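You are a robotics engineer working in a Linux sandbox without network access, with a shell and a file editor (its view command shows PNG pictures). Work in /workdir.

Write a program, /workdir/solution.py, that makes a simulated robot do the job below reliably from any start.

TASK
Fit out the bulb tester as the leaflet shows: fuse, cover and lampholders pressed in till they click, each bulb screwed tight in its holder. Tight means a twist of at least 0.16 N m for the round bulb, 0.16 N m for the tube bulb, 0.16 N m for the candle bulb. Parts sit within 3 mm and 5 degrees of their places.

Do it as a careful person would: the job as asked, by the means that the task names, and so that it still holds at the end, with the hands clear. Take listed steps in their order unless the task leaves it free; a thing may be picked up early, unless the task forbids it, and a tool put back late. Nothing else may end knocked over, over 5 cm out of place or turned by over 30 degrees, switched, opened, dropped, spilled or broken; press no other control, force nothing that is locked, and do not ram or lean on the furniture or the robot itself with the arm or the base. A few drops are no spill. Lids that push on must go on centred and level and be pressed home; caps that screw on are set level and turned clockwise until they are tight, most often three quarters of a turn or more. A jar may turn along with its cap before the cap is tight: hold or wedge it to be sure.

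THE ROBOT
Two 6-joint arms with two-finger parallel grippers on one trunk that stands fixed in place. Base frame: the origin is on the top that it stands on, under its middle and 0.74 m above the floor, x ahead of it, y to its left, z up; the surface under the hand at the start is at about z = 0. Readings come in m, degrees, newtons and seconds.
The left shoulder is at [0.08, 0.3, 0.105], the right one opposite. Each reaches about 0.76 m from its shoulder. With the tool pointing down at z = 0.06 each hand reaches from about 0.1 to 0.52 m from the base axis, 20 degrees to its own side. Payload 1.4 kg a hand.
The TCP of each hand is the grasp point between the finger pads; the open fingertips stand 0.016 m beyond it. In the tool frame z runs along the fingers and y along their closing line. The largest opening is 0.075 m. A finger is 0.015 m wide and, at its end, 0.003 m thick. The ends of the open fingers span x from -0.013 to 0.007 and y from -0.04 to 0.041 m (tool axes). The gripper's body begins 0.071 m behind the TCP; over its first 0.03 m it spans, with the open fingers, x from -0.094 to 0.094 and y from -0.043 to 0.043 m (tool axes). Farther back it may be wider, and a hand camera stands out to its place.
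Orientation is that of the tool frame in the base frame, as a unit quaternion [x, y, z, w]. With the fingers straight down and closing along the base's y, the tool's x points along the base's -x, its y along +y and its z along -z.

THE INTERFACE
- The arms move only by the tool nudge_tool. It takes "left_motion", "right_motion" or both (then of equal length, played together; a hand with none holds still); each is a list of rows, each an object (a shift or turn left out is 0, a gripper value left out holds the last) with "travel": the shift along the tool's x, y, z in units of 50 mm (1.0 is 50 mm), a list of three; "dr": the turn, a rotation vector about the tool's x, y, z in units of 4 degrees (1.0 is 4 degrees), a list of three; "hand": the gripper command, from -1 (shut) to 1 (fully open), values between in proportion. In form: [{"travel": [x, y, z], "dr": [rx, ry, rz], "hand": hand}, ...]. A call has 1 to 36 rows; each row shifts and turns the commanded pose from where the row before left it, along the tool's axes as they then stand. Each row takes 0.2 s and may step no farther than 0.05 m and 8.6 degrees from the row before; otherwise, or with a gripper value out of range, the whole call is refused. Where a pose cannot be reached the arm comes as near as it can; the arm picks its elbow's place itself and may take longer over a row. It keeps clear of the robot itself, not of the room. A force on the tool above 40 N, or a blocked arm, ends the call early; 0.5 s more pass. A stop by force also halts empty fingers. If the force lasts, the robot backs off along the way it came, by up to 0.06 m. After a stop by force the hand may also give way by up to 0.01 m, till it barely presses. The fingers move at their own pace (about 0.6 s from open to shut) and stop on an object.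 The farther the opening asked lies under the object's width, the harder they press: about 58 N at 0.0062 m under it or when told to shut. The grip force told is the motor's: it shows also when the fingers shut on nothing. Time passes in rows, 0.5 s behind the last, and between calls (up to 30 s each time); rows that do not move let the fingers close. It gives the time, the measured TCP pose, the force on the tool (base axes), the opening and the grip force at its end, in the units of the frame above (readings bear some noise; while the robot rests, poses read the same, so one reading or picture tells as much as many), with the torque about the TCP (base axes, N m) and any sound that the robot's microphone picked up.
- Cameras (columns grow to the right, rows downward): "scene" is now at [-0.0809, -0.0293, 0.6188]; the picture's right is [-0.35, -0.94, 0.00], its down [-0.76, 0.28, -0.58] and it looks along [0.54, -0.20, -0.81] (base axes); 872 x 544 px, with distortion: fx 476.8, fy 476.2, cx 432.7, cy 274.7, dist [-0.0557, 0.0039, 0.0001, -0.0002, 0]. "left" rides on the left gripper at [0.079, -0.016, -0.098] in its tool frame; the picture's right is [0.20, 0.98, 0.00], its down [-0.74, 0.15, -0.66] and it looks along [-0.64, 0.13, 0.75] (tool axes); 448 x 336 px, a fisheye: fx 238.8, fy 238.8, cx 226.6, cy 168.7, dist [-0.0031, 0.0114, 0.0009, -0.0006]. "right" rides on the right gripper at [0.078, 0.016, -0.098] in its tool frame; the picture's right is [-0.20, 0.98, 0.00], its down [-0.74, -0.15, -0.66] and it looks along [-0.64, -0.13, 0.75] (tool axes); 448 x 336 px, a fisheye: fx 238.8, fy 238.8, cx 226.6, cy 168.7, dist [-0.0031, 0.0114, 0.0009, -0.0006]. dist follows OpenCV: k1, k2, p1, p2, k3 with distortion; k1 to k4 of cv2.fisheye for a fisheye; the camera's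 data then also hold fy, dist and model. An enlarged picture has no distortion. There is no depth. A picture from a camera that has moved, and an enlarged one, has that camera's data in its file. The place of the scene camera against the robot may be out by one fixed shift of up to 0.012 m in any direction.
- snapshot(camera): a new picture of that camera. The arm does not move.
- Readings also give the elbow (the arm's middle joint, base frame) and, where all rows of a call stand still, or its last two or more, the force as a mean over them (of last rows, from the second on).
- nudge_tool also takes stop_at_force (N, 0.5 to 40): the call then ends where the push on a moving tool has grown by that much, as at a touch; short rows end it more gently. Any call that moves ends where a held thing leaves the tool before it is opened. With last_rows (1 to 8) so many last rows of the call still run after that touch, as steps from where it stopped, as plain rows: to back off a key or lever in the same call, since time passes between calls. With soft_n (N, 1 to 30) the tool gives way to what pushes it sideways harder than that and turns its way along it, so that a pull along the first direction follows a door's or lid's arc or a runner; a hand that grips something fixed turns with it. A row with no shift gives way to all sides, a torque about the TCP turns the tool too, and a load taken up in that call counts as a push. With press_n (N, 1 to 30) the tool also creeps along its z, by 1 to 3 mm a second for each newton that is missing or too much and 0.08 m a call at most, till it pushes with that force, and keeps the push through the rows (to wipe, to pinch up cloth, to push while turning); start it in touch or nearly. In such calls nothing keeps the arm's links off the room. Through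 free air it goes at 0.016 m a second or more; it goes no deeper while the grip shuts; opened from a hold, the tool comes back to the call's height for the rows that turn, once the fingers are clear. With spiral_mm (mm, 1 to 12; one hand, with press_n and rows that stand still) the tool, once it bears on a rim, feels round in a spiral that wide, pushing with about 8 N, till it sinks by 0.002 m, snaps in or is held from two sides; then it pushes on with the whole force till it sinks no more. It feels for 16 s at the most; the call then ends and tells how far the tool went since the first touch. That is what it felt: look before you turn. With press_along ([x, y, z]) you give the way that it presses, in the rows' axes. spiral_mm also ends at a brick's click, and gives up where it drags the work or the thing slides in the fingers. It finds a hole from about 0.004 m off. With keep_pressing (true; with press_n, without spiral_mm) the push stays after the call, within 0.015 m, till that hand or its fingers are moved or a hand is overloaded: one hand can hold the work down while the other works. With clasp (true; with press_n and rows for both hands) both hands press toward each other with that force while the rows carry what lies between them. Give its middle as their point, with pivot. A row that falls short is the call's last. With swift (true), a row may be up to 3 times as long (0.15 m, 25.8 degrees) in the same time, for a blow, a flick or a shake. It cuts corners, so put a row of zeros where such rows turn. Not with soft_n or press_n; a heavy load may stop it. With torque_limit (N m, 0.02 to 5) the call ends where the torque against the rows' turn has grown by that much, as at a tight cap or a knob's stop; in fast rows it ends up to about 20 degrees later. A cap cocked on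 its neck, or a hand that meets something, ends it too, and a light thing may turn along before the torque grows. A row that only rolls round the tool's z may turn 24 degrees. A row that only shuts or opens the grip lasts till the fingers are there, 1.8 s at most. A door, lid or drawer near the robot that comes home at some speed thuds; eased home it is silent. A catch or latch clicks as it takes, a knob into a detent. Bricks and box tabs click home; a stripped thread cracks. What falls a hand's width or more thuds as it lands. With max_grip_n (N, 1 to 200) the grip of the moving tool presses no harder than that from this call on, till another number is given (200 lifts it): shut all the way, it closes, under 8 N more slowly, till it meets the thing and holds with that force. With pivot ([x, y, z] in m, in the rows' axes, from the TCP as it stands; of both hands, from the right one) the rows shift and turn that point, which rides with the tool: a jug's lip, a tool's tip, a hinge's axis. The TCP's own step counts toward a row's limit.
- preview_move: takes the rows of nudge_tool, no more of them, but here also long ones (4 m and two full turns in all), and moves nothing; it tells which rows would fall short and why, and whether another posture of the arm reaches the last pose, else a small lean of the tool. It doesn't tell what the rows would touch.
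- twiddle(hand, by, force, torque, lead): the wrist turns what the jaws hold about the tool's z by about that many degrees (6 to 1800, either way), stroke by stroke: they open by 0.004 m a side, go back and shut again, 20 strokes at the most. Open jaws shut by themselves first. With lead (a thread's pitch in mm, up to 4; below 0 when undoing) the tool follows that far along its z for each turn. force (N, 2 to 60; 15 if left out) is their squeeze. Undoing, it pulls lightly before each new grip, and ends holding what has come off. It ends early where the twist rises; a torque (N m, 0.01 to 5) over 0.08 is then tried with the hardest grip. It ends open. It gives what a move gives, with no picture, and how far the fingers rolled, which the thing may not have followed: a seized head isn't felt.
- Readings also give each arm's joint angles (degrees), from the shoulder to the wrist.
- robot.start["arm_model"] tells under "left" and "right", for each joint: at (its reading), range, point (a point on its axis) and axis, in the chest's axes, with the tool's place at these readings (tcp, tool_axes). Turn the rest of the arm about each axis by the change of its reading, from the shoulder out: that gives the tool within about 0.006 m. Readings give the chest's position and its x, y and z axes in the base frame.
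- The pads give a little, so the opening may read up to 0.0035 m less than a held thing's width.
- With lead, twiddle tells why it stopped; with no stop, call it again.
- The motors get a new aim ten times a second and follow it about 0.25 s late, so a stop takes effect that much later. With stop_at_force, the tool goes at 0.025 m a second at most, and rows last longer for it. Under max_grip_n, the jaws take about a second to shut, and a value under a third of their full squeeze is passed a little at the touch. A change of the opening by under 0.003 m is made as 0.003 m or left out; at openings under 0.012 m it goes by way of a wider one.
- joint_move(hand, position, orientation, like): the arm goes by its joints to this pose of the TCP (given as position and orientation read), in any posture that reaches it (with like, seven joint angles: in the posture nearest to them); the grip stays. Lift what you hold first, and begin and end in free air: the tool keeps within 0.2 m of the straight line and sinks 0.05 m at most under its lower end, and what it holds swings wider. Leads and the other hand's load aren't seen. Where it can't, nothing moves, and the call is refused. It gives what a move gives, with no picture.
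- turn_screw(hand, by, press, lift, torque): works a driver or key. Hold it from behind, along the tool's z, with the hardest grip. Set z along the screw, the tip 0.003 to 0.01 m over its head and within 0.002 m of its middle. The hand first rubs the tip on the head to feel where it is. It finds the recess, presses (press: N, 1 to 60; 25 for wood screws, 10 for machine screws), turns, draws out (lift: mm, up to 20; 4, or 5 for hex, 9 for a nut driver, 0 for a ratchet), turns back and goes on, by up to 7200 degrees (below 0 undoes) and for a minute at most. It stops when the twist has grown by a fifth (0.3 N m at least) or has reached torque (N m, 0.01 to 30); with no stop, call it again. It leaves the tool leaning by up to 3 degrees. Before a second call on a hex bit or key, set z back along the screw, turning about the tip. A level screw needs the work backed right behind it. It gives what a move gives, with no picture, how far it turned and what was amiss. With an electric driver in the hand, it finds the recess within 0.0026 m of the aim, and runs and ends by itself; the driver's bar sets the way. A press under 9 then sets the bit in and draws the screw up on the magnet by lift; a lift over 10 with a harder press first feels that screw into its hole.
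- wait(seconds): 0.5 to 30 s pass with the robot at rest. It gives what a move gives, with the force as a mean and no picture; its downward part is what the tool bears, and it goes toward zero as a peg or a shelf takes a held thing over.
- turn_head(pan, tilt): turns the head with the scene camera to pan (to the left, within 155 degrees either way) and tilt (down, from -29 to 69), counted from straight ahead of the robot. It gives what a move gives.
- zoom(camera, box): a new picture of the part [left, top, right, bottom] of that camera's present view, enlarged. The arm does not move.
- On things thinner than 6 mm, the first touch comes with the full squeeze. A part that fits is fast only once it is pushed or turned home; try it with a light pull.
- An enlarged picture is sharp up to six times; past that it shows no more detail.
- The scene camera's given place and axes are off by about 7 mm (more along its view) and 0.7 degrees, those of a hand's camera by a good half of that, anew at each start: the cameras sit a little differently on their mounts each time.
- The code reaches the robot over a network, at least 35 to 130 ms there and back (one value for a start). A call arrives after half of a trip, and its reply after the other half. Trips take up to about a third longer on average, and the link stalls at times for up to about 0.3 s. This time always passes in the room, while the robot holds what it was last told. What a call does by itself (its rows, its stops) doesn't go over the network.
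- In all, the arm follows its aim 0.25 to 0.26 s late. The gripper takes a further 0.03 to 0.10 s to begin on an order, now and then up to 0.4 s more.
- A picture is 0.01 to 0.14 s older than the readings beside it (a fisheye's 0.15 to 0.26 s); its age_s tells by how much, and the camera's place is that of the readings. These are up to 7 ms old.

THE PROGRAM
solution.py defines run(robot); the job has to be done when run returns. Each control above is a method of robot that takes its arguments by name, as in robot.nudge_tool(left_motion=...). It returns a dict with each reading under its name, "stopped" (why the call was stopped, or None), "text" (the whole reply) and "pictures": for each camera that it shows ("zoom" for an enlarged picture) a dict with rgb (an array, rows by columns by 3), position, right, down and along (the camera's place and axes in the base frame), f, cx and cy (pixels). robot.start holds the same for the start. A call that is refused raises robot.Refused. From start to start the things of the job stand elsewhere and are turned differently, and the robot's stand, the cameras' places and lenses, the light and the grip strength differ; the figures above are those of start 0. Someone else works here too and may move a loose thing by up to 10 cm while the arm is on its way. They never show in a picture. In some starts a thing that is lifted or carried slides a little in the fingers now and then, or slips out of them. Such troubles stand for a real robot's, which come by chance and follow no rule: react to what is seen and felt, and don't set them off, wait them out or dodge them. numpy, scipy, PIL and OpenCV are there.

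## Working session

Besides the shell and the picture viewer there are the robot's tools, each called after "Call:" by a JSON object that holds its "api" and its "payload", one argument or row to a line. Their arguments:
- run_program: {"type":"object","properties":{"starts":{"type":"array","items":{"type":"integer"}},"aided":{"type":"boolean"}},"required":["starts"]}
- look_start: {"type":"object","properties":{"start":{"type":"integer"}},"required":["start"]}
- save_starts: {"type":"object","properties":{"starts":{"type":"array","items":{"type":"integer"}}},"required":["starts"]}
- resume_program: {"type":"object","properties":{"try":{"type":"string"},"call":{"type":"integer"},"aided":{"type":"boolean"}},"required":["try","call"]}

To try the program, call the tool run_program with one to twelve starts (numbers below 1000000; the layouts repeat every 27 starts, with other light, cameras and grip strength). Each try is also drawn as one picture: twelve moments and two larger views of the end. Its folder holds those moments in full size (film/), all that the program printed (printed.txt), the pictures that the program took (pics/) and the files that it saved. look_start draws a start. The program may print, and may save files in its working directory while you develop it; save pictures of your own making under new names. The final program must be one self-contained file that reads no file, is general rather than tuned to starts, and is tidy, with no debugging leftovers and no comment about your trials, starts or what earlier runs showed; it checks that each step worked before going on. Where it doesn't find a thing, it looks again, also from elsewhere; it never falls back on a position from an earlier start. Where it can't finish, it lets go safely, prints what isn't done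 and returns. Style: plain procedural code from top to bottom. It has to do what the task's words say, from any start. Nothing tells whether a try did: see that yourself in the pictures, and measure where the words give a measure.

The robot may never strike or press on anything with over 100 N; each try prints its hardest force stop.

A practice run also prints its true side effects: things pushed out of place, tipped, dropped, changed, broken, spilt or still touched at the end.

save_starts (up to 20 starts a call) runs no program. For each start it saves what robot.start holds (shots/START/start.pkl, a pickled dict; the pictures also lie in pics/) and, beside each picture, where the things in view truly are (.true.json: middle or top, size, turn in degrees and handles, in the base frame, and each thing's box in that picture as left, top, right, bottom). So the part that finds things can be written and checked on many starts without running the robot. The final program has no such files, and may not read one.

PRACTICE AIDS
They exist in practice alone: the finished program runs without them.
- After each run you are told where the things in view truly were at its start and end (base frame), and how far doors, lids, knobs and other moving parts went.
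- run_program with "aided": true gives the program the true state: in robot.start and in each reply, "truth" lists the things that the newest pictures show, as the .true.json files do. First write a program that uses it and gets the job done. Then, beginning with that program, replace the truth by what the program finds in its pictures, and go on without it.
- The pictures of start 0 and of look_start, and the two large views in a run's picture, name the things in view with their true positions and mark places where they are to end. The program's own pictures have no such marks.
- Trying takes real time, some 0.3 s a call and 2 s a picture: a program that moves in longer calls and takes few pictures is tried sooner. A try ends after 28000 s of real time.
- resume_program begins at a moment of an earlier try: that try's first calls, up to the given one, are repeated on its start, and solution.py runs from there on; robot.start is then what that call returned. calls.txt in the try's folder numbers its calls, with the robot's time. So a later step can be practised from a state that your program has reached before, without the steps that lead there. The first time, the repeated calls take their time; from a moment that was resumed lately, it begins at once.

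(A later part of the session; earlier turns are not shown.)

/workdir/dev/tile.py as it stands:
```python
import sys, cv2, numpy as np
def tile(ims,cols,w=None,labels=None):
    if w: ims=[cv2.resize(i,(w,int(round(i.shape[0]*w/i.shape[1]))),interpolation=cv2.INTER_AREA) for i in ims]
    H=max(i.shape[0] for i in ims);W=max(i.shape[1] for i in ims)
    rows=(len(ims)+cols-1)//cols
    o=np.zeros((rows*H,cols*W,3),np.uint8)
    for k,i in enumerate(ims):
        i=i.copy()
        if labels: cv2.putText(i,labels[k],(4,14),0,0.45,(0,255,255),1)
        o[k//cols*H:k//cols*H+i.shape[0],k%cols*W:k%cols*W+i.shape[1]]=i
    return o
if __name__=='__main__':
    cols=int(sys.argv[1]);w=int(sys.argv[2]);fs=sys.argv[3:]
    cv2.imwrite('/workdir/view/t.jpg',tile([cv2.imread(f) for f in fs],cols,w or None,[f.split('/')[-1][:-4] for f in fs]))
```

View /workdir/view/t.jpg

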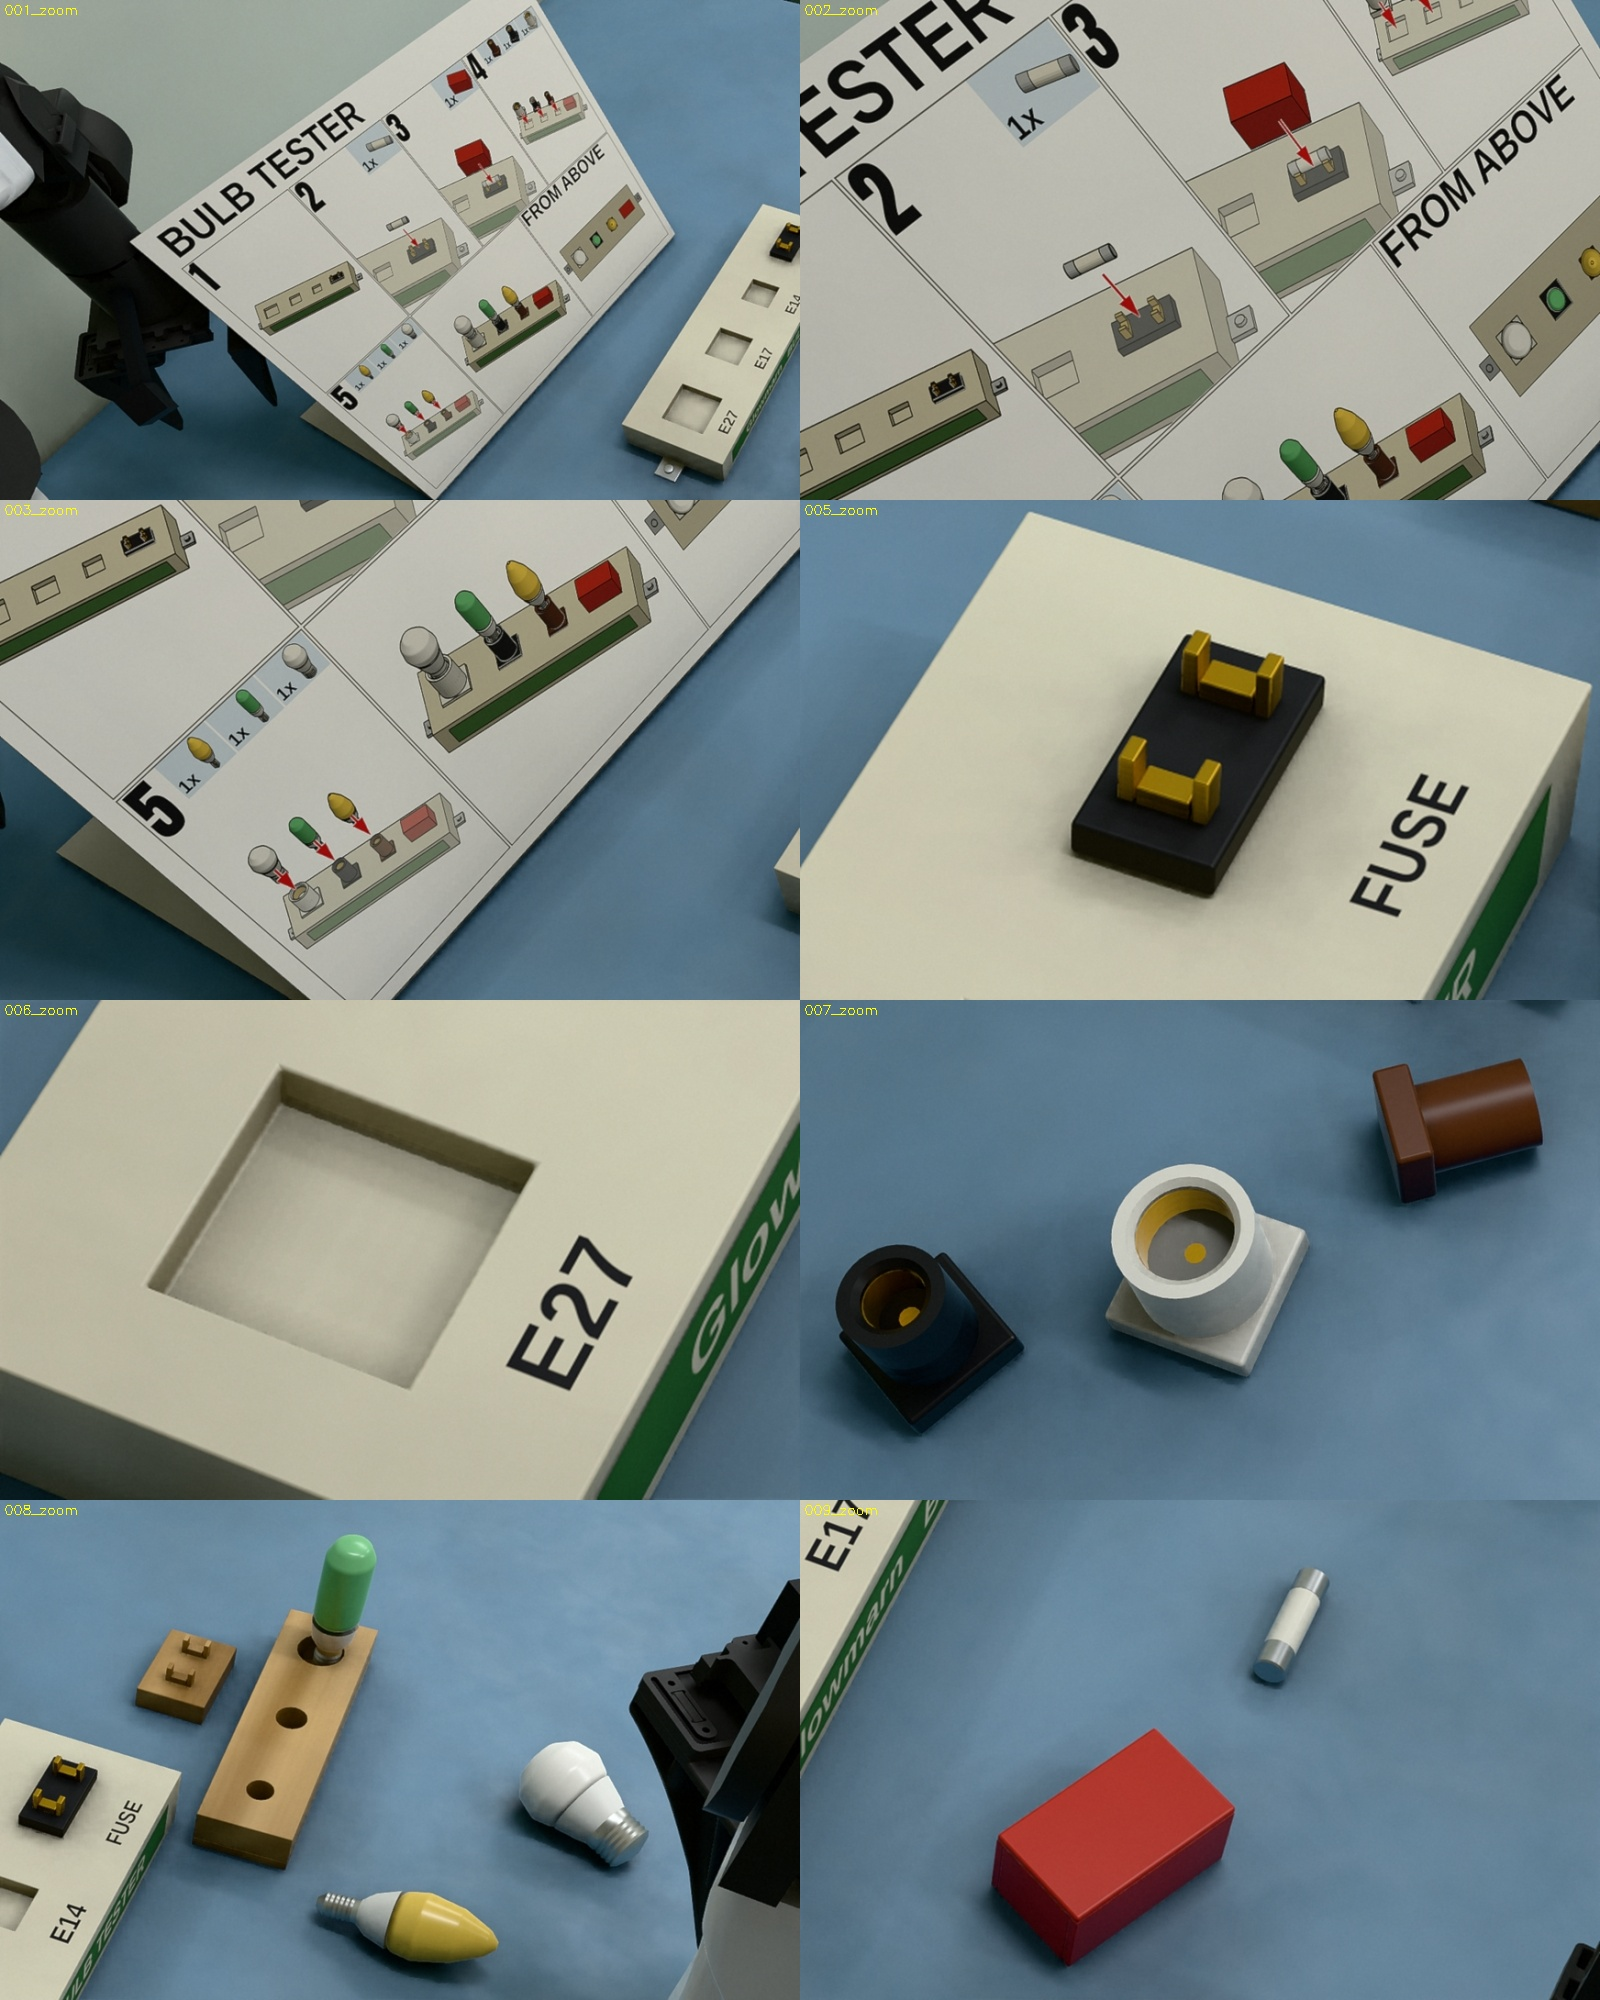

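```bash
cd /workdir
cat > dev/rec.py <<'E'
import pickle, time, copy, numpy as np
class Rec:
    def __init__(s,robot):
        s.r=robot; s.start=robot.start; s.Refused=robot.Refused; s.log=[]; s.npic=0; s.notes=[]
        s.log.append(('start',{},s.strip(robot.start),0))
    def strip(s,r):
        o={k:v for k,v in r.items() if k!='pictures'}
        o['pictures']={c:dict({k:v for k,v in p.items() if k!='rgb'},file=f'{s.npic:03d}_{c}.png') for c,p in r.get('pictures',{}).items()}
        for c,p in r.get('pictures',{}).items(): p['file']=f'{s.npic:03d}_{c}.png'
        if o['pictures']: s.npic+=1
        return o
    def __getattr__(s,n):
        def f(**k):
            t=time.time()
            try: r=getattr(s.r,n)(**k)
            except s.Refused as e:
                s.log.append((n,k,{'text':'REFUSED '+str(e),'pictures':{}},time.time()-t)); raise
            s.log.append((n,k,s.strip(r),time.time()-t)); return r
        return f
    def save(s): pickle.dump((s.log,s.notes),open('log.pkl','wb'))
E
cat > dev/kin.py <<'E'
import numpy as np, cv2
from scipy.spatial.transform import Rotation
rad=np.radians
def rot(v): return Rotation.from_rotvec(v).as_matrix()
def rotvec(R): return Rotation.from_matrix(R).as_rotvec()
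def pose(R=None,p=(0,0,0)):
    T=np.eye(4); T[:3,3]=p
    if R is not None: T[:3,:3]=R
    return T
def inv(T): return pose(T[:3,:3].T,-T[:3,:3].T@T[:3,3])
def Rx(a): c,s=np.cos(a),np.sin(a); return np.array([[1,0,0],[0,c,-s],[0,s,c]])
def Ry(a): c,s=np.cos(a),np.sin(a); return np.array([[c,0,s],[0,1,0],[-s,0,c]])
def Rz(a): c,s=np.cos(a),np.sin(a); return np.array([[c,-s,0],[s,c,0],[0,0,1]])
BASE={'left':np.array([.06,.3,.105]),'right':np.array([.06,-.3,.105])}
def joints(r,h):
    a=rad(r[h+'_joint angles']); s=1 if h=='right' else -1
    return np.array([s*a[0],a[1],a[3],a[4],s*(a[5]-np.pi/2),s*a[6]])
def read(r,h): return pose(Rotation.from_quat(r[h+'_orientation']).as_matrix(),r[h+'_position'])
P0=np.array([.02,.264,.06,.245,.074,.044,.1663])
def fk(q,h,P=P0):
    A=Rz(q[0]);B=A@Ry(q[1]);C=B@Ry(q[2]);D=C@Ry(q[3]);R=D@Rx(q[4])@Rz(q[5])
    return pose(R,BASE[h]+A@[P[0],0,0]+B@[0,0,P[1]]+C@[-P[2],0,P[3]]+D@[0,0,P[4]]+R@[P[5],0,P[6]])
def ik(T,h,P=P0):
    R=T[:3,:3];W=T[:3,3]-R@[P[5],0,P[6]]-BASE[h]
    q1=np.arctan2(W[1],W[0]);L=Rz(-q1)@R
    q5=-np.arcsin(L[1,2]);phi=np.arctan2(L[0,2],L[2,2])%(2*np.pi);q6=np.arctan2(L[1,0],L[1,1])
    x=np.hypot(W[0],W[1])-P[0]-P[4]*np.sin(phi);z=W[2]-P[4]*np.cos(phi)
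    b=np.hypot(P[2],P[3]);c=(x*x+z*z-P[1]**2-b*b)/(2*P[1]*b)
    if abs(c)>1: return None
    e=np.arccos(c);q2=np.arctan2(x,z)-np.arctan2(b*np.sin(e),P[1]+b*c);q3=e+np.arctan2(P[2],P[3])
    return np.array([q1,q2,q3,phi-q2-q3,q5,q6])
def row(A,B,**k):
    D=inv(A)@B
    return dict(travel=(D[:3,3]/.05).tolist(),dr=(np.degrees(rotvec(D[:3,:3]))/4).tolist(),**k)
DOWN=np.diag([-1.,1,-1])
def err(A,B): return np.r_[(B[:3,3]-A[:3,3])*1000,np.degrees(rotvec(B[:3,:3]@A[:3,:3].T))]
E
cat > solution.py <<'E'
import sys,os; sys.path.insert(0,'/workdir/dev')
from kin import *
from rec import Rec
np.set_printoptions(precision=2,suppress=True,linewidth=200)
def run(robot):
    print(os.getcwd(), os.cpu_count())
    robot=Rec(robot)
    try: main(robot)
    finally: robot.save()
def main(robot):
    h='right'
    cmd=pose(DOWN,[.4,-.3,.12])
    def go(T,n=None,hold=0,**k):
        nonlocal cmd
        e=err(cmd,T); n=n or int(max(np.linalg.norm(e[:3])/25,np.linalg.norm(e[3:])/6))+1
        Ts=[pose(rot(rad(e[3:])*i/n)@cmd[:3,:3],cmd[:3,3]+e[:3]/1000*i/n) for i in range(n+1)]
        r=robot.nudge_tool(right_motion=[row(a,b) for a,b in zip(Ts,Ts[1:])]+[{}]*hold,**k)
        cmd=T; show(r); return r
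    def show(r):
        print('%.1f'%r['time_s'],cmd[:3,3]*1000,'err',err(cmd,read(r,h)),'dq',np.degrees(joints(r,h)-ik(cmd,h)),'F',r['right_force'],'%.2f'%robot.log[-1][3],r['stopped'] or '')
    def d(x,y,z): return pose(cmd[:3,:3],cmd[:3,3]+np.array([x,y,z])/1000)
    go(d(0,0,0)); go(d(0,0,0))
    for v in [(-50,0,0),(50,0,0),(0,50,0),(0,-50,0),(0,0,-30),(0,0,30)]*2:
        go(d(*v))
    show(robot.wait(seconds=2)); show(robot.wait(seconds=5))
    for v in [(1,0,0)]*8+[(-1,0,0)]*10+[(0,1,0)]*10+[(0,-1,0)]*10+[(0,0,-1)]*10:
        go(d(*v))
E
```

```text
(no output)
```

Call:
{"api": "run_program", "payload": {
  "starts": [10],
  "aided": true
}}

```text
start 10: the program ran to its end; ended at 58 s after 64 calls; force stops 0; side effects: none; picture: runs/005_start10/film.png
truly, at the start (base frame, m): white lampholder middle [0.216, -0.149, 0.022], turned 62.0 degrees; round bulb middle [0.36, -0.391, 0.019], turned -123.0 degrees; black lampholder middle [0.191, 0.157, 0.022], turned -41.0 degrees; tube bulb middle [0.539, -0.235, 0.014], turned 54.0 degrees; brown lampholder middle [0.239, 0.077, 0.015], turned -4.0 degrees; candle bulb middle [0.234, -0.284, 0.017], turned -103.0 degrees; cartridge fuse middle [0.386, -0.293, 0.005], turned -90.0 degrees; fuse cover middle [0.164, -0.053, 0.014], turned -20.0 degrees; fuse cradle middle [0.566, -0.396, 0.012], turned -45.0 degrees; bulb block middle [0.509, -0.467, 0.012], turned -45.0 degrees; leaflet middle [0.644, -0.015, 0.133], turned -53.0 degrees
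truly, at the end (base frame, m): white lampholder middle [0.216, -0.149, 0.022], turned 62.0 degrees; round bulb middle [0.36, -0.391, 0.019], turned -123.0 degrees; black lampholder middle [0.191, 0.157, 0.022], turned -41.0 degrees; tube bulb middle [0.539, -0.235, 0.014], turned 54.0 degrees; brown lampholder middle [0.239, 0.077, 0.015], turned -4.0 degrees; candle bulb middle [0.234, -0.284, 0.017], turned -103.0 degrees; cartridge fuse middle [0.386, -0.293, 0.005], turned -90.0 degrees; fuse cover middle [0.164, -0.053, 0.014], turned -20.0 degrees; fuse cradle middle [0.566, -0.396, 0.012], turned -45.0 degrees; bulb block middle [0.509, -0.467, 0.012], turned -45.0 degrees; leaflet middle [0.644, -0.015, 0.133], turned -53.0 degrees
err [-3.7   2.4  -0.1   0.46  2.64  1.03] dq [ 0.3   1.7  -1.95  2.85 -0.5  -0.7 ] F [1.6, -0.1, 1.1] 0.44 
45.0 [ 398. -293.  120.] err [-3.8   3.1  -0.1   0.46  2.64  1.03] dq [ 0.35  1.7  -1.95  2.85 -0.5  -0.55] F [1.0, 0.2, 1.1] 0.43 
45.7 [ 398. -294.  120.] err [-3.5   3.5  -0.1   0.46  2.52  0.92] dq [ 0.4   1.71 -1.96  2.75 -0.5  -0.5 ] F [-0.6, 0.6, -0.5] 0.46 
46.5 [ 398. -295.  120.] err [-3.1   3.3  -0.2   0.46  2.41  0.92] dq [ 0.45  1.71 -1.97  2.65 -0.5  -0.45] F [0.0, 0.2, 0.4] 0.46 
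47.3 [ 398. -296.  120.] err [-3.1   3.4  -0.4   0.46  2.41  0.92] dq [ 0.4   1.72 -1.97  2.65 -0.5  -0.5 ] F [-0.1, 0.3, -0.4] 0.45 
48.0 [ 398. -297.  120.] err [-3.    2.8  -0.2   0.46  2.41  0.92] dq [ 0.35  1.72 -1.97  2.66 -0.5  -0.55] F [0.6, -0.8, 0.5] 0.47 
48.8 [ 398. -298.  120.] err [-3.    4.   -0.1   0.46  2.41  0.92] dq [ 0.5   1.72 -1.98  2.66 -0.5  -0.4 ] F [0.6, 0.6, 0.3] 0.71 
49.6 [ 398. -299.  120.] err [-3.4   3.9  -0.9   0.46  2.52  0.92] dq [ 0.45  1.72 -1.78  2.56 -0.5  -0.45] F [-1.5, 0.9, -1.2] 0.45 
50.3 [ 398. -300.  120.] err [-3.2   4.8  -0.8   0.46  2.41  0.92] dq [ 0.6   1.72 -1.78  2.56 -0.5  -0.3 ] F [2.0, 1.3, 0.3] 0.44 
51.1 [ 398. -300.  119.] err [-3.7   3.7  -1.3   0.46  2.52  0.92] dq [ 0.4   1.73 -1.73  2.49 -0.5  -0.5 ] F [1.5, 0.3, -0.5] 0.46 
51.9 [ 398. -300.  118.] err [-3.7   3.7  -0.3   0.46  2.64  0.92] dq [ 0.4   1.75 -1.97  2.82 -0.5  -0.5 ] F [0.7, -0.4, 0.8] 0.44 
52.6 [ 398. -300.  117.] err [-3.6   4.3  -0.4   0.46  2.52  1.15] dq [ 0.6   1.66 -1.82  2.66 -0.5  -0.5 ] F [4.6, 0.4, 1.5] 0.44 
53.4 [ 398. -300.  116.] err [-4.1   3.6  -0.5   0.46  2.64  1.03] dq [ 0.5   1.57 -1.66  2.69 -0.5  -0.6 ] F [4.5, -0.4, 0.8] 0.44 
54.2 [ 398. -300.  115.] err [-3.7   2.9  -1.2   0.46  2.52  1.03] dq [ 0.3   1.68 -1.6   2.52 -0.5  -0.6 ] F [1.3, -0.1, 0.5] 0.78 
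54.9 [ 398. -300.  114.] err [-3.6   3.2  -0.6   0.46  2.52  1.03] dq [ 0.4   1.69 -1.75  2.55 -0.5  -0.6 ] F [2.0, 0.4, 0.8] 0.45 
55.8 [ 398. -300.  113.] err [-3.5   2.5   0.    0.46  2.41  0.92] dq [ 0.3   1.6  -1.78  2.58 -0.5  -0.6 ] F [3.9, 0.8, 1.1] 0.50 
56.6 [ 398. -300.  112.] err [-4.1   3.8  -1.2   0.46  2.64  1.15] dq [ 0.5   1.61 -1.62  2.51 -0.5  -0.6 ] F [-1.3, -0.5, -0.4] 0.46 
57.3 [ 398. -300.  111.] err [-3.6   3.1  -0.9   0.46  2.52  1.03] dq [ 0.4   1.61 -1.66  2.54 -0.5  -0.6 ] F [0.9, -0.2, 0.4] 0.46 
58.1 [ 398. -300.  110.] err [-4.3   3.1  -1.1   0.46  2.64  1.03] dq [ 0.4   1.52 -1.49  2.47 -0.5  -0.6 ] F [1.2, -0.6, 0.0] 0.42
```

```bash
cd /workdir; head -46 runs/005_start10/printed.txt; ls runs/005_start10
```

```text
/workdir/runs/005_start10 2
0.8 [ 400. -300.  120.] err [-3.1   3.1   0.5   0.46  2.06  1.15] dq [ 0.4   1.43 -1.77  2.44 -0.5  -0.7 ] F [0.6, 0.0, -0.4] 0.44 
1.5 [ 400. -300.  120.] err [-3.1   3.1   0.5   0.46  2.06  1.15] dq [ 0.4   1.43 -1.77  2.44 -0.5  -0.7 ] F [1.1, 0.9, 0.3] 0.43 
2.5 [ 350. -300.  120.] err [-2.9   1.9   2.1   0.46  2.29  1.03] dq [ 0.2   1.47 -1.84  2.67 -0.5  -0.8 ] F [2.6, 0.4, 0.2] 0.58 
3.5 [ 400. -300.  120.] err [-4.    1.2   1.7   0.46  1.83  0.92] dq [ 0.1   1.03 -1.47  2.44 -0.5  -0.8 ] F [-4.6, 1.2, -1.7] 0.58 
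4.4 [ 400. -250.  120.] err [-4.    4.    0.4   0.34  1.83  1.15] dq [ 0.58  1.02 -1.2   1.97 -0.6  -0.72] F [-4.0, -0.9, -1.5] 0.58 
5.4 [ 400. -300.  120.] err [-3.4   6.2  -2.    0.46  2.52  0.92] dq [ 0.8   1.73 -1.47  2.34 -0.5  -0.1 ] F [-2.6, 0.7, -1.5] 0.58 
6.3 [ 400. -300.   90.] err [-3.8   5.5   0.4   0.46  2.29  0.92] dq [ 0.7   1.37 -1.64  2.57 -0.5  -0.2 ] F [0.9, 1.3, 1.4] 0.89 
7.3 [ 400. -300.  120.] err [-2.7   6.2  -0.4   0.46  1.95  1.03] dq [ 0.9   1.43 -1.57  2.24 -0.5  -0.2 ] F [-3.5, -0.5, -2.3] 0.56 
8.3 [ 350. -300.  120.] err [-2.2   3.7   2.8   0.46  2.29  1.03] dq [ 0.5   1.67 -2.34  2.97 -0.5  -0.4 ] F [2.6, 0.0, 1.4] 0.59 
9.2 [ 400. -300.  120.] err [-2.1   3.    1.2   0.46  1.83  0.92] dq [ 0.3   1.33 -1.87  2.34 -0.5  -0.6 ] F [-4.2, 0.5, -2.0] 0.57 
10.2 [ 400. -250.  120.] err [-1.6   4.6   1.    0.34  1.49  1.15] dq [ 0.58  1.32 -1.9   1.97 -0.6  -0.62] F [2.3, -0.8, 1.6] 0.59 
11.2 [ 400. -300.  120.] err [-1.3   5.6  -0.8   0.46  2.41  0.92] dq [ 0.7   2.13 -2.57  2.74 -0.5  -0.1 ] F [-2.6, -0.1, -1.6] 0.57 
12.2 [ 400. -300.   90.] err [-4.3   6.2  -1.4   0.46  2.64  0.92] dq [ 0.8   1.57 -1.44  2.47 -0.5  -0.1 ] F [1.5, 0.8, 0.8] 0.88 
13.1 [ 400. -300.  120.] err [-3.3   5.2  -1.5   0.46  2.29  0.92] dq [ 0.6   1.53 -1.37  2.14 -0.5  -0.3 ] F [-3.6, 0.5, -1.5] 0.57 
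15.7 [ 400. -300.  120.] err [-2.8   5.   -1.8   0.46  2.06  0.92] dq [ 0.7   1.43 -1.37  1.94 -0.5  -0.3 ] F [-1.8, -0.3, -0.7] 1.33 
21.2 [ 400. -300.  120.] err [-2.8   5.   -1.8   0.46  2.06  0.92] dq [ 0.7   1.43 -1.37  1.94 -0.5  -0.3 ] F [-0.1, 0.4, -0.4] 2.74 
22.0 [ 401. -300.  120.] err [-1.9   5.    0.1   0.46  1.72  0.92] dq [ 0.6   1.28 -1.51  2.03 -0.5  -0.3 ] F [-1.1, 0.6, -0.5] 0.75 
22.8 [ 402. -300.  120.] err [-2.7   5.    0.1   0.46  1.6   0.92] dq [ 0.6   0.93 -1.15  1.82 -0.5  -0.3 ] F [-0.1, 1.0, -0.5] 0.41 
23.6 [ 403. -300.  120.] err [-3.5   4.3   0.8   0.46  1.6   0.92] dq [ 0.5   0.78 -0.98  1.8  -0.5  -0.4 ] F [-2.0, -0.2, -0.5] 0.41 
24.3 [ 404. -300.  120.] err [-2.7   4.1   1.4   0.46  1.49  0.92] dq [ 0.5   0.93 -1.42  1.99 -0.5  -0.4 ] F [-1.5, -0.5, 0.8] 0.39 
25.1 [ 405. -300.  120.] err [-2.1   3.9   0.8   0.46  1.6   0.92] dq [ 0.5   1.18 -1.55  2.07 -0.5  -0.4 ] F [-1.3, -0.1, -0.6] 0.44 
25.8 [ 406. -300.  120.] err [-1.9   4.    1.5   0.46  1.6   0.92] dq [ 0.5   1.23 -1.78  2.25 -0.5  -0.4 ] F [-1.2, -0.7, -0.7] 0.44 
26.6 [ 407. -300.  120.] err [-1.5   4.    1.    0.46  1.6   0.92] dq [ 0.5   1.37 -1.91  2.23 -0.5  -0.4 ] F [-1.2, 0.3, 0.0] 0.49 
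27.4 [ 408. -300.  120.] err [-2.5   4.3   0.8   0.46  1.72  0.92] dq [ 0.5   1.22 -1.73  2.21 -0.5  -0.4 ] F [-4.5, 0.0, -2.1] 0.79 
28.1 [ 407. -300.  120.] err [-2.    3.3   0.    0.46  1.95  0.92] dq [ 0.4   1.47 -1.91  2.23 -0.5  -0.5 ] F [0.1, 1.0, 0.0] 0.47 
28.9 [ 406. -300.  120.] err [-1.1   3.3   0.    0.46  1.95  0.92] dq [ 0.4   1.73 -2.28  2.45 -0.5  -0.5 ] F [0.3, 0.7, -0.9] 0.45 
29.7 [ 405. -300.  120.] err [-1.7   3.6  -1.    0.46  2.29  0.92] dq [ 0.4   1.88 -2.15  2.57 -0.5  -0.5 ] F [1.5, 0.5, 1.4] 0.46 
30.4 [ 404. -300.  120.] err [-0.7   3.5  -1.    0.46  2.29  0.92] dq [ 0.4   2.13 -2.52  2.59 -0.5  -0.5 ] F [2.1, -0.3, 0.2] 0.48 
31.2 [ 403. -300.  120.] err [-1.7   3.6  -0.7   0.46  2.41  1.03] dq [ 0.4   2.08 -2.48  2.7  -0.5  -0.5 ] F [0.4, 0.6, 0.4] 0.47 
32.0 [ 402. -300.  120.] err [-3.1   3.2  -1.1   0.46  2.64  1.03] dq [ 0.4   1.93 -2.05  2.72 -0.5  -0.5 ] F [1.5, -0.2, -0.7] 0.47 
32.7 [ 401. -300.  120.] err [-3.9   4.   -0.8   0.46  2.64  1.03] dq [ 0.5   1.78 -1.91  2.73 -0.5  -0.5 ] F [0.7, -0.5, 0.8] 0.72 
33.5 [ 400. -300.  120.] err [-3.9   3.5  -0.1   0.46  2.64  1.03] dq [ 0.4   1.73 -1.97  2.84 -0.5  -0.6 ] F [1.7, 0.4, 0.7] 0.44 
34.3 [ 399. -300.  120.] err [-3.8   3.   -0.6   0.46  2.64  1.03] dq [ 0.4   1.67 -1.82  2.75 -0.5  -0.6 ] F [1.3, -0.5, -0.1] 0.44 
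35.0 [ 398. -300.  120.] err [-3.3   4.3  -0.1   0.46  2.52  1.03] dq [ 0.6   1.72 -2.08  2.86 -0.5  -0.5 ] F [-1.4, -0.2, -0.8] 0.42 
35.8 [ 398. -299.  120.] err [-3.6   2.9   0.    0.46  2.64  1.03] dq [ 0.35  1.72 -2.08  2.86 -0.5  -0.65] F [0.7, 0.2, -0.7] 0.44 
36.6 [ 398. -298.  120.] err [-4.    2.9   0.    0.46  2.75  1.03] dq [ 0.4   1.82 -2.08  3.06 -0.5  -0.8 ] F [-4.2, 0.2, -1.7] 0.43 
37.3 [ 398. -297.  120.] err [-3.5   2.1   0.1   0.46  2.52  1.15] dq [ 0.25  1.72 -2.07  2.86 -0.5  -0.85] F [0.5, -0.2, -0.5] 0.44 
38.1 [ 398. -296.  120.] err [-3.7   2.4   0.4   0.46  2.52  1.15] dq [ 0.3   1.72 -2.07  2.85 -0.5  -0.9 ] F [1.4, 0.3, 1.5] 0.68 
38.9 [ 398. -295.  120.] err [-3.7   1.8   0.4   0.46  2.64  1.15] dq [ 0.15  1.71 -2.07  2.85 -0.5  -0.95] F [0.2, -0.9, 0.1] 0.43 
39.6 [ 398. -294.  120.] err [-3.6   1.8   0.1   0.46  2.64  1.15] dq [ 0.2   1.71 -1.96  2.85 -0.5  -1.  ] F [1.2, -0.4, 0.4] 0.44 
40.4 [ 398. -293.  120.] err [-3.7   1.4  -0.2   0.46  2.64  1.15] dq [ 0.15  1.7  -1.95  2.85 -0.5  -0.95] F [1.0, -0.9, -0.5] 0.44 
41.1 [ 398. -292.  120.] err [-3.7   2.1  -0.1   0.46  2.52  1.03] dq [ 0.2   1.7  -1.95  2.85 -0.5  -0.9 ] F [0.7, -0.9, 0.0] 0.43 
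41.9 [ 398. -291.  120.] err [-3.7   2.9   0.1   0.46  2.52  1.15] dq [ 0.35  1.69 -1.94  2.75 -0.5  -0.85] F [3.4, 1.2, 1.5] 0.42 
42.7 [ 398. -290.  120.] err [-3.8   1.8  -0.1   0.46  2.64  1.15] dq [ 0.2   1.69 -1.93  2.84 -0.5  -1.  ] F [0.8, -0.4, 0.5] 0.40 
43.4 [ 398. -291.  120.] err [-3.9   2.2   0.3   0.46  2.64  1.15] dq [ 0.25  1.69 -1.94  2.85 -0.5  -0.85] F [0.9, -0.2, 0.9] 0.80 
calls.txt
film
film.png
log.pkl
pics
printed.txt
solution.py
```

```bash
cd /workdir; cat >> dev/kin.py <<'E'
LO={'right':rad([-148,-88,2,-88,-88,-118]),'left':rad([-173,-88,2,-88,-88,-118])}
HI={'right':rad([173,118,175,88,88,118]),'left':rad([148,118,175,88,88,118])}
def ok(q,h,m=3): return q is not None and (q>LO[h]+rad(m)).all() and (q<HI[h]-rad(m)).all()
E
cat > dev/exp.py <<'E'
from kin import *
from rec import Rec
np.set_printoptions(precision=2,suppress=True,linewidth=200)
class Arm:
    def __init__(s,robot,h): s.robot=robot;s.h=h;s.cmd=read(robot.start,h);s.r=robot.start
    def rows(s,Ts,hand=None,**k):
        for i in range(0,len(Ts),36):
            c=[s.cmd]+Ts[i:i+36]
            s.r=s.robot.nudge_tool(**{s.h+'_motion':[row(a,b,**({} if hand is None else {'hand':hand})) for a,b in zip(c,c[1:])]},**k)
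            s.cmd=c[-1]
            if s.r['stopped'] or 'reach' in s.r['text']: print(s.r['text'])
        return s.r
    def lin(s,T,n=None,**k):
        e=err(s.cmd,T); n=n or int(max(np.linalg.norm(e[:3])/25,np.linalg.norm(e[3:])/6))+1
        return s.rows([pose(rot(rad(e[3:])*i/n)@s.cmd[:3,:3],s.cmd[:3,3]+e[:3]/1000*i/n) for i in range(1,n+1)],**k)
    def jnt(s,q,**k):
        q0=ik(s.cmd,s.h); n=int(np.abs(q-q0).sum()/rad(6)+abs(q-q0)[:3].max()/rad(8))+1
        return s.rows([fk(q0+(q-q0)*i/n,s.h) for i in range(1,n+1)],**k)
def proj(c,P):
    d=np.asarray(P)-c['position'];x,y,z=d@c['right'],d@c['down'],d@c['along']
    if c.get('model')=='fisheye':
        r=np.hypot(x,y);t=np.arctan2(r,z);return np.array([c['cx']+c['f']*t*x/r,c['cy']+c['f']*t*y/r])
    x,y=x/z,y/z;r2=x*x+y*y;k=c.get('dist',[0,0]);s=1+k[0]*r2+k[1]*r2*r2
    return np.array([c['cx']+c['f']*x*s,c['cy']+c['f']*y*s])
def back(c,u,z=0):
    d=np.array(c['right'])*(u[0]-c['cx'])/c['f']+np.array(c['down'])*(u[1]-c['cy'])/c['f']+c['along']
    return c['position']+d*(z-c['position'][2])/d[2]
def zoomat(robot,c,P,w,cam='scene'):
    u=proj(c,P);W,H=(872,544) if cam=='scene' else (448,336);h=w*H/W if cam=='scene' else w
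    u=np.clip(u,[w,h],[W-w,H-h])
    return robot.zoom(camera=cam,box=[int(u[0]-w),int(u[1]-h),int(u[0]+w),int(u[1]+h)])
E
python3 - <<'E'
import sys,json; sys.path.insert(0,'dev')
from exp import *
np.set_printoptions(precision=4)
L=lambda n:json.load(open(f'runs/004_start1/pics/{n}.json'))
c=L('001_zoom');k=872/800
for z in (.025,.03,.035): print(z,back(c,np.array([623,424])*k,z),back(c,np.array([624,441])*k,0),back(c,np.array([729,460])*k,z),back(c,np.array([726,479])*k,0))
c=L('005_zoom')
for u in [(230,13),(791,186),(272,322),(414,367),(524,177),(385,135)]: print(back(c,np.array(u)*k,.03),back(c,np.array(u)*k,.036))
c=L('006_zoom')
for u in [(281,66),(539,163),(411,389),(147,287)]: print(back(c,np.array(u)*k,.03))
c=json.load(open('shots/10/pics/000_scene.json'))
for u in [(422,268),(491,168)]: print(back(c,u,.03))
E
cat > solution.py <<'E'
import sys,os; sys.path.insert(0,'/workdir/dev')
from exp import *
def run(robot):
    robot=Rec(robot)
    try: main(robot)
    finally: robot.save()
def main(robot):
    A=Arm(robot,'right');c=robot.start['pictures']['scene']
    rng=np.random.default_rng(0)
    mid=np.array([.39,-.21,.03]);ax=np.array([1,-1,0])/2**.5
    A.jnt(rad([-60,5,95,70,0,0]))
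    robot.snapshot(camera='scene')
    for s in (-.13,-.04,.05,.13): zoomat(robot,c,mid+ax*s,75)
    for t in robot.start['truth']:
        zoomat(robot,c,t['centre'],220 if t['name']=='leaflet' else 80 if 'block' in t['name'] else 60)
    zoomat(robot,c,[.06,-.3,0],110);zoomat(robot,c,[.06,.25,0],110)
    n=0
    while n<40:
        R=rot(np.r_[rng.normal(0,.45,2),0])@Rz(rng.uniform(-2,2))@DOWN
        if R[2,2]>-.55: continue
        tgt=mid+ax*rng.uniform(-.08,.1)
        eye=tgt-R@[-.64,-.13,.75]*rng.uniform(.16,.3)
        T=pose(R,eye-R@[.078,.016,-.098]);q=ik(T,'right')
        if not ok(q,'right') or T[2,3]<.09 or eye[2]<.13 or (T[:3,3]-mid)@[.707,.707,0]>.12 or (T[:3,3]-.2*R[:,2]-mid)@[.707,.707,0]>.12: continue
        n+=1
        A.jnt(q)
        robot.wait(seconds=.5)
        robot.snapshot(camera='right')
        robot.zoom(camera='right',box=[130,10,330,210])
        zoomat(robot,c,T[:3,3]-.05*R[:,2],130)
E
```

```text
0.025 [ 0.3026 -0.0396  0.025 ] [ 0.299  -0.0358  0.    ] [ 0.228  -0.1249  0.025 ] [ 0.2222 -0.1192  0.    ]
0.03 [ 0.2992 -0.0395  0.03  ] [ 0.299  -0.0358  0.    ] [ 0.2253 -0.124   0.03  ] [ 0.2222 -0.1192  0.    ]
0.035 [ 0.2959 -0.0394  0.035 ] [ 0.299  -0.0358  0.    ] [ 0.2226 -0.1232  0.035 ] [ 0.2222 -0.1192  0.    ]
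[ 0.5456 -0.2797  0.03  ] [ 0.5391 -0.2771  0.036 ]
[ 0.4691 -0.3586  0.03  ] [ 0.4633 -0.3552  0.036 ]
[ 0.4693 -0.2588  0.03  ] [ 0.4635 -0.2564  0.036 ]
[ 0.4507 -0.2783  0.03  ] [ 0.4451 -0.2757  0.036 ]
[ 0.4875 -0.3144  0.03  ] [ 0.4816 -0.3114  0.036 ]
[ 0.5061 -0.2948  0.03  ] [ 0.4999 -0.292   0.036 ]
[ 0.3261 -0.1092  0.03  ]
[ 0.2944 -0.1417  0.03  ]
[ 0.2616 -0.1097  0.03  ]
[ 0.2932 -0.0772  0.03  ]
[ 0.3004 -0.1045  0.03  ]
[ 0.4835 -0.2821  0.03  ]
```

Call:
{"api": "run_program", "payload": {
  "starts": [10],
  "aided": true
}}

```text
start 10: the program ran to its end; ended at 315 s after 229 calls; force stops 0; side effects: none; picture: runs/006_start10/film.png
truly, at the start (base frame, m): white lampholder middle [0.216, -0.149, 0.022], turned 62.0 degrees; round bulb middle [0.36, -0.391, 0.019], turned -123.0 degrees; black lampholder middle [0.191, 0.157, 0.022], turned -41.0 degrees; tube bulb middle [0.539, -0.235, 0.014], turned 54.0 degrees; brown lampholder middle [0.239, 0.077, 0.015], turned -4.0 degrees; candle bulb middle [0.234, -0.284, 0.017], turned -103.0 degrees; cartridge fuse middle [0.386, -0.293, 0.005], turned -90.0 degrees; fuse cover middle [0.164, -0.053, 0.014], turned -20.0 degrees; fuse cradle middle [0.566, -0.396, 0.012], turned -45.0 degrees; bulb block middle [0.509, -0.467, 0.012], turned -45.0 degrees; leaflet middle [0.644, -0.015, 0.133], turned -53.0 degrees
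truly, at the end (base frame, m): white lampholder middle [0.216, -0.149, 0.022], turned 62.0 degrees; round bulb middle [0.36, -0.391, 0.019], turned -123.0 degrees; black lampholder middle [0.191, 0.157, 0.022], turned -41.0 degrees; tube bulb middle [0.539, -0.235, 0.014], turned 54.0 degrees; brown lampholder middle [0.239, 0.077, 0.015], turned -4.0 degrees; candle bulb middle [0.234, -0.284, 0.017], turned -103.0 degrees; cartridge fuse middle [0.386, -0.293, 0.005], turned -90.0 degrees; fuse cover middle [0.164, -0.053, 0.014], turned -20.0 degrees; bulb block middle [0.509, -0.467, 0.012], turned -45.0 degrees; fuse cradle middle [0.566, -0.396, 0.012], turned -45.0 degrees; leaflet middle [0.644, -0.015, 0.133], turned -53.0 degrees
```

```bash
cd /workdir; head -c 1500 runs/006_start10/printed.txt; cd runs/006_start10/pics; ls *.png | tr '\n' ' ' | cut -c1-600; python3 /workdir/dev/tile.py 3 520 019_right.png 020_zoom.png 021_zoom.png 022_right.png 023_zoom.png 024_zoom.png 027_zoom.png 030_zoom.png 033_zoom.png 
```

```text
000_left.png 000_right.png 000_scene.png 003_scene.png 004_zoom.png 005_zoom.png 006_zoom.png 007_zoom.png 008_zoom.png 009_zoom.png 010_zoom.png 011_zoom.png 012_zoom.png 013_zoom.png 014_zoom.png 015_zoom.png 016_zoom.png 017_zoom.png 018_zoom.png 019_zoom.png 020_zoom.png 025_right.png 026_zoom.png 027_zoom.png 032_right.png 033_zoom.png 034_zoom.png 038_right.png 039_zoom.png 040_zoom.png 045_right.png 046_zoom.png 047_zoom.png 051_right.png 052_zoom.png 053_zoom.png 059_right.png 060_zoom.png 061_zoom.png 065_right.png 066_zoom.png 067_zoom.png 071_right.png 072_zoom.png 073_zoom.png 079_[ WARN:0@0.006] global loadsave.cpp:275 findDecoder imread_('019_right.png'): can't open/read file: check file path/integrity
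[ WARN:0@0.019] global loadsave.cpp:275 findDecoder imread_('021_zoom.png'): can't open/read file: check file path/integrity
[ WARN:0@0.019] global loadsave.cpp:275 findDecoder imread_('022_right.png'): can't open/read file: check file path/integrity
[ WARN:0@0.019] global loadsave.cpp:275 findDecoder imread_('023_zoom.png'): can't open/read file: check file path/integrity
[ WARN:0@0.019] global loadsave.cpp:275 findDecoder imread_('024_zoom.png'): can't open/read file: check file path/integrity
[ WARN:0@0.032] global loadsave.cpp:275 findDecoder imread_('030_zoom.png'): can't open/read file: check file path/integrity
Traceback (most recent call last):
  File "/workdir/dev/tile.py", line 14, in <module>
    cv2.imwrite('/workdir/view/t.jpg',tile([cv2.imread(f) for f in fs],cols,w or None,[f.split('/')[-1][:-4] for f in fs]))
                                      ~~~~^^^^^^^^^^^^^^^^^^^^^^^^^^^^^^^^^^^^^^^^^^^^^^^^^^^^^^^^^^^^^^^^^^^^^^^^^^^^^^^^
  File "/workdir/dev/tile.py", line 3, in tile
    if w: ims=[cv2.resize(i,(w,int(round(i.shape[0]*w/i.shape[1]))),interpolation=cv2.INTER_AREA) for i in ims]
                                         ^^^^^^^
AttributeError: 'NoneType' object has no attribute 'shape'
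```

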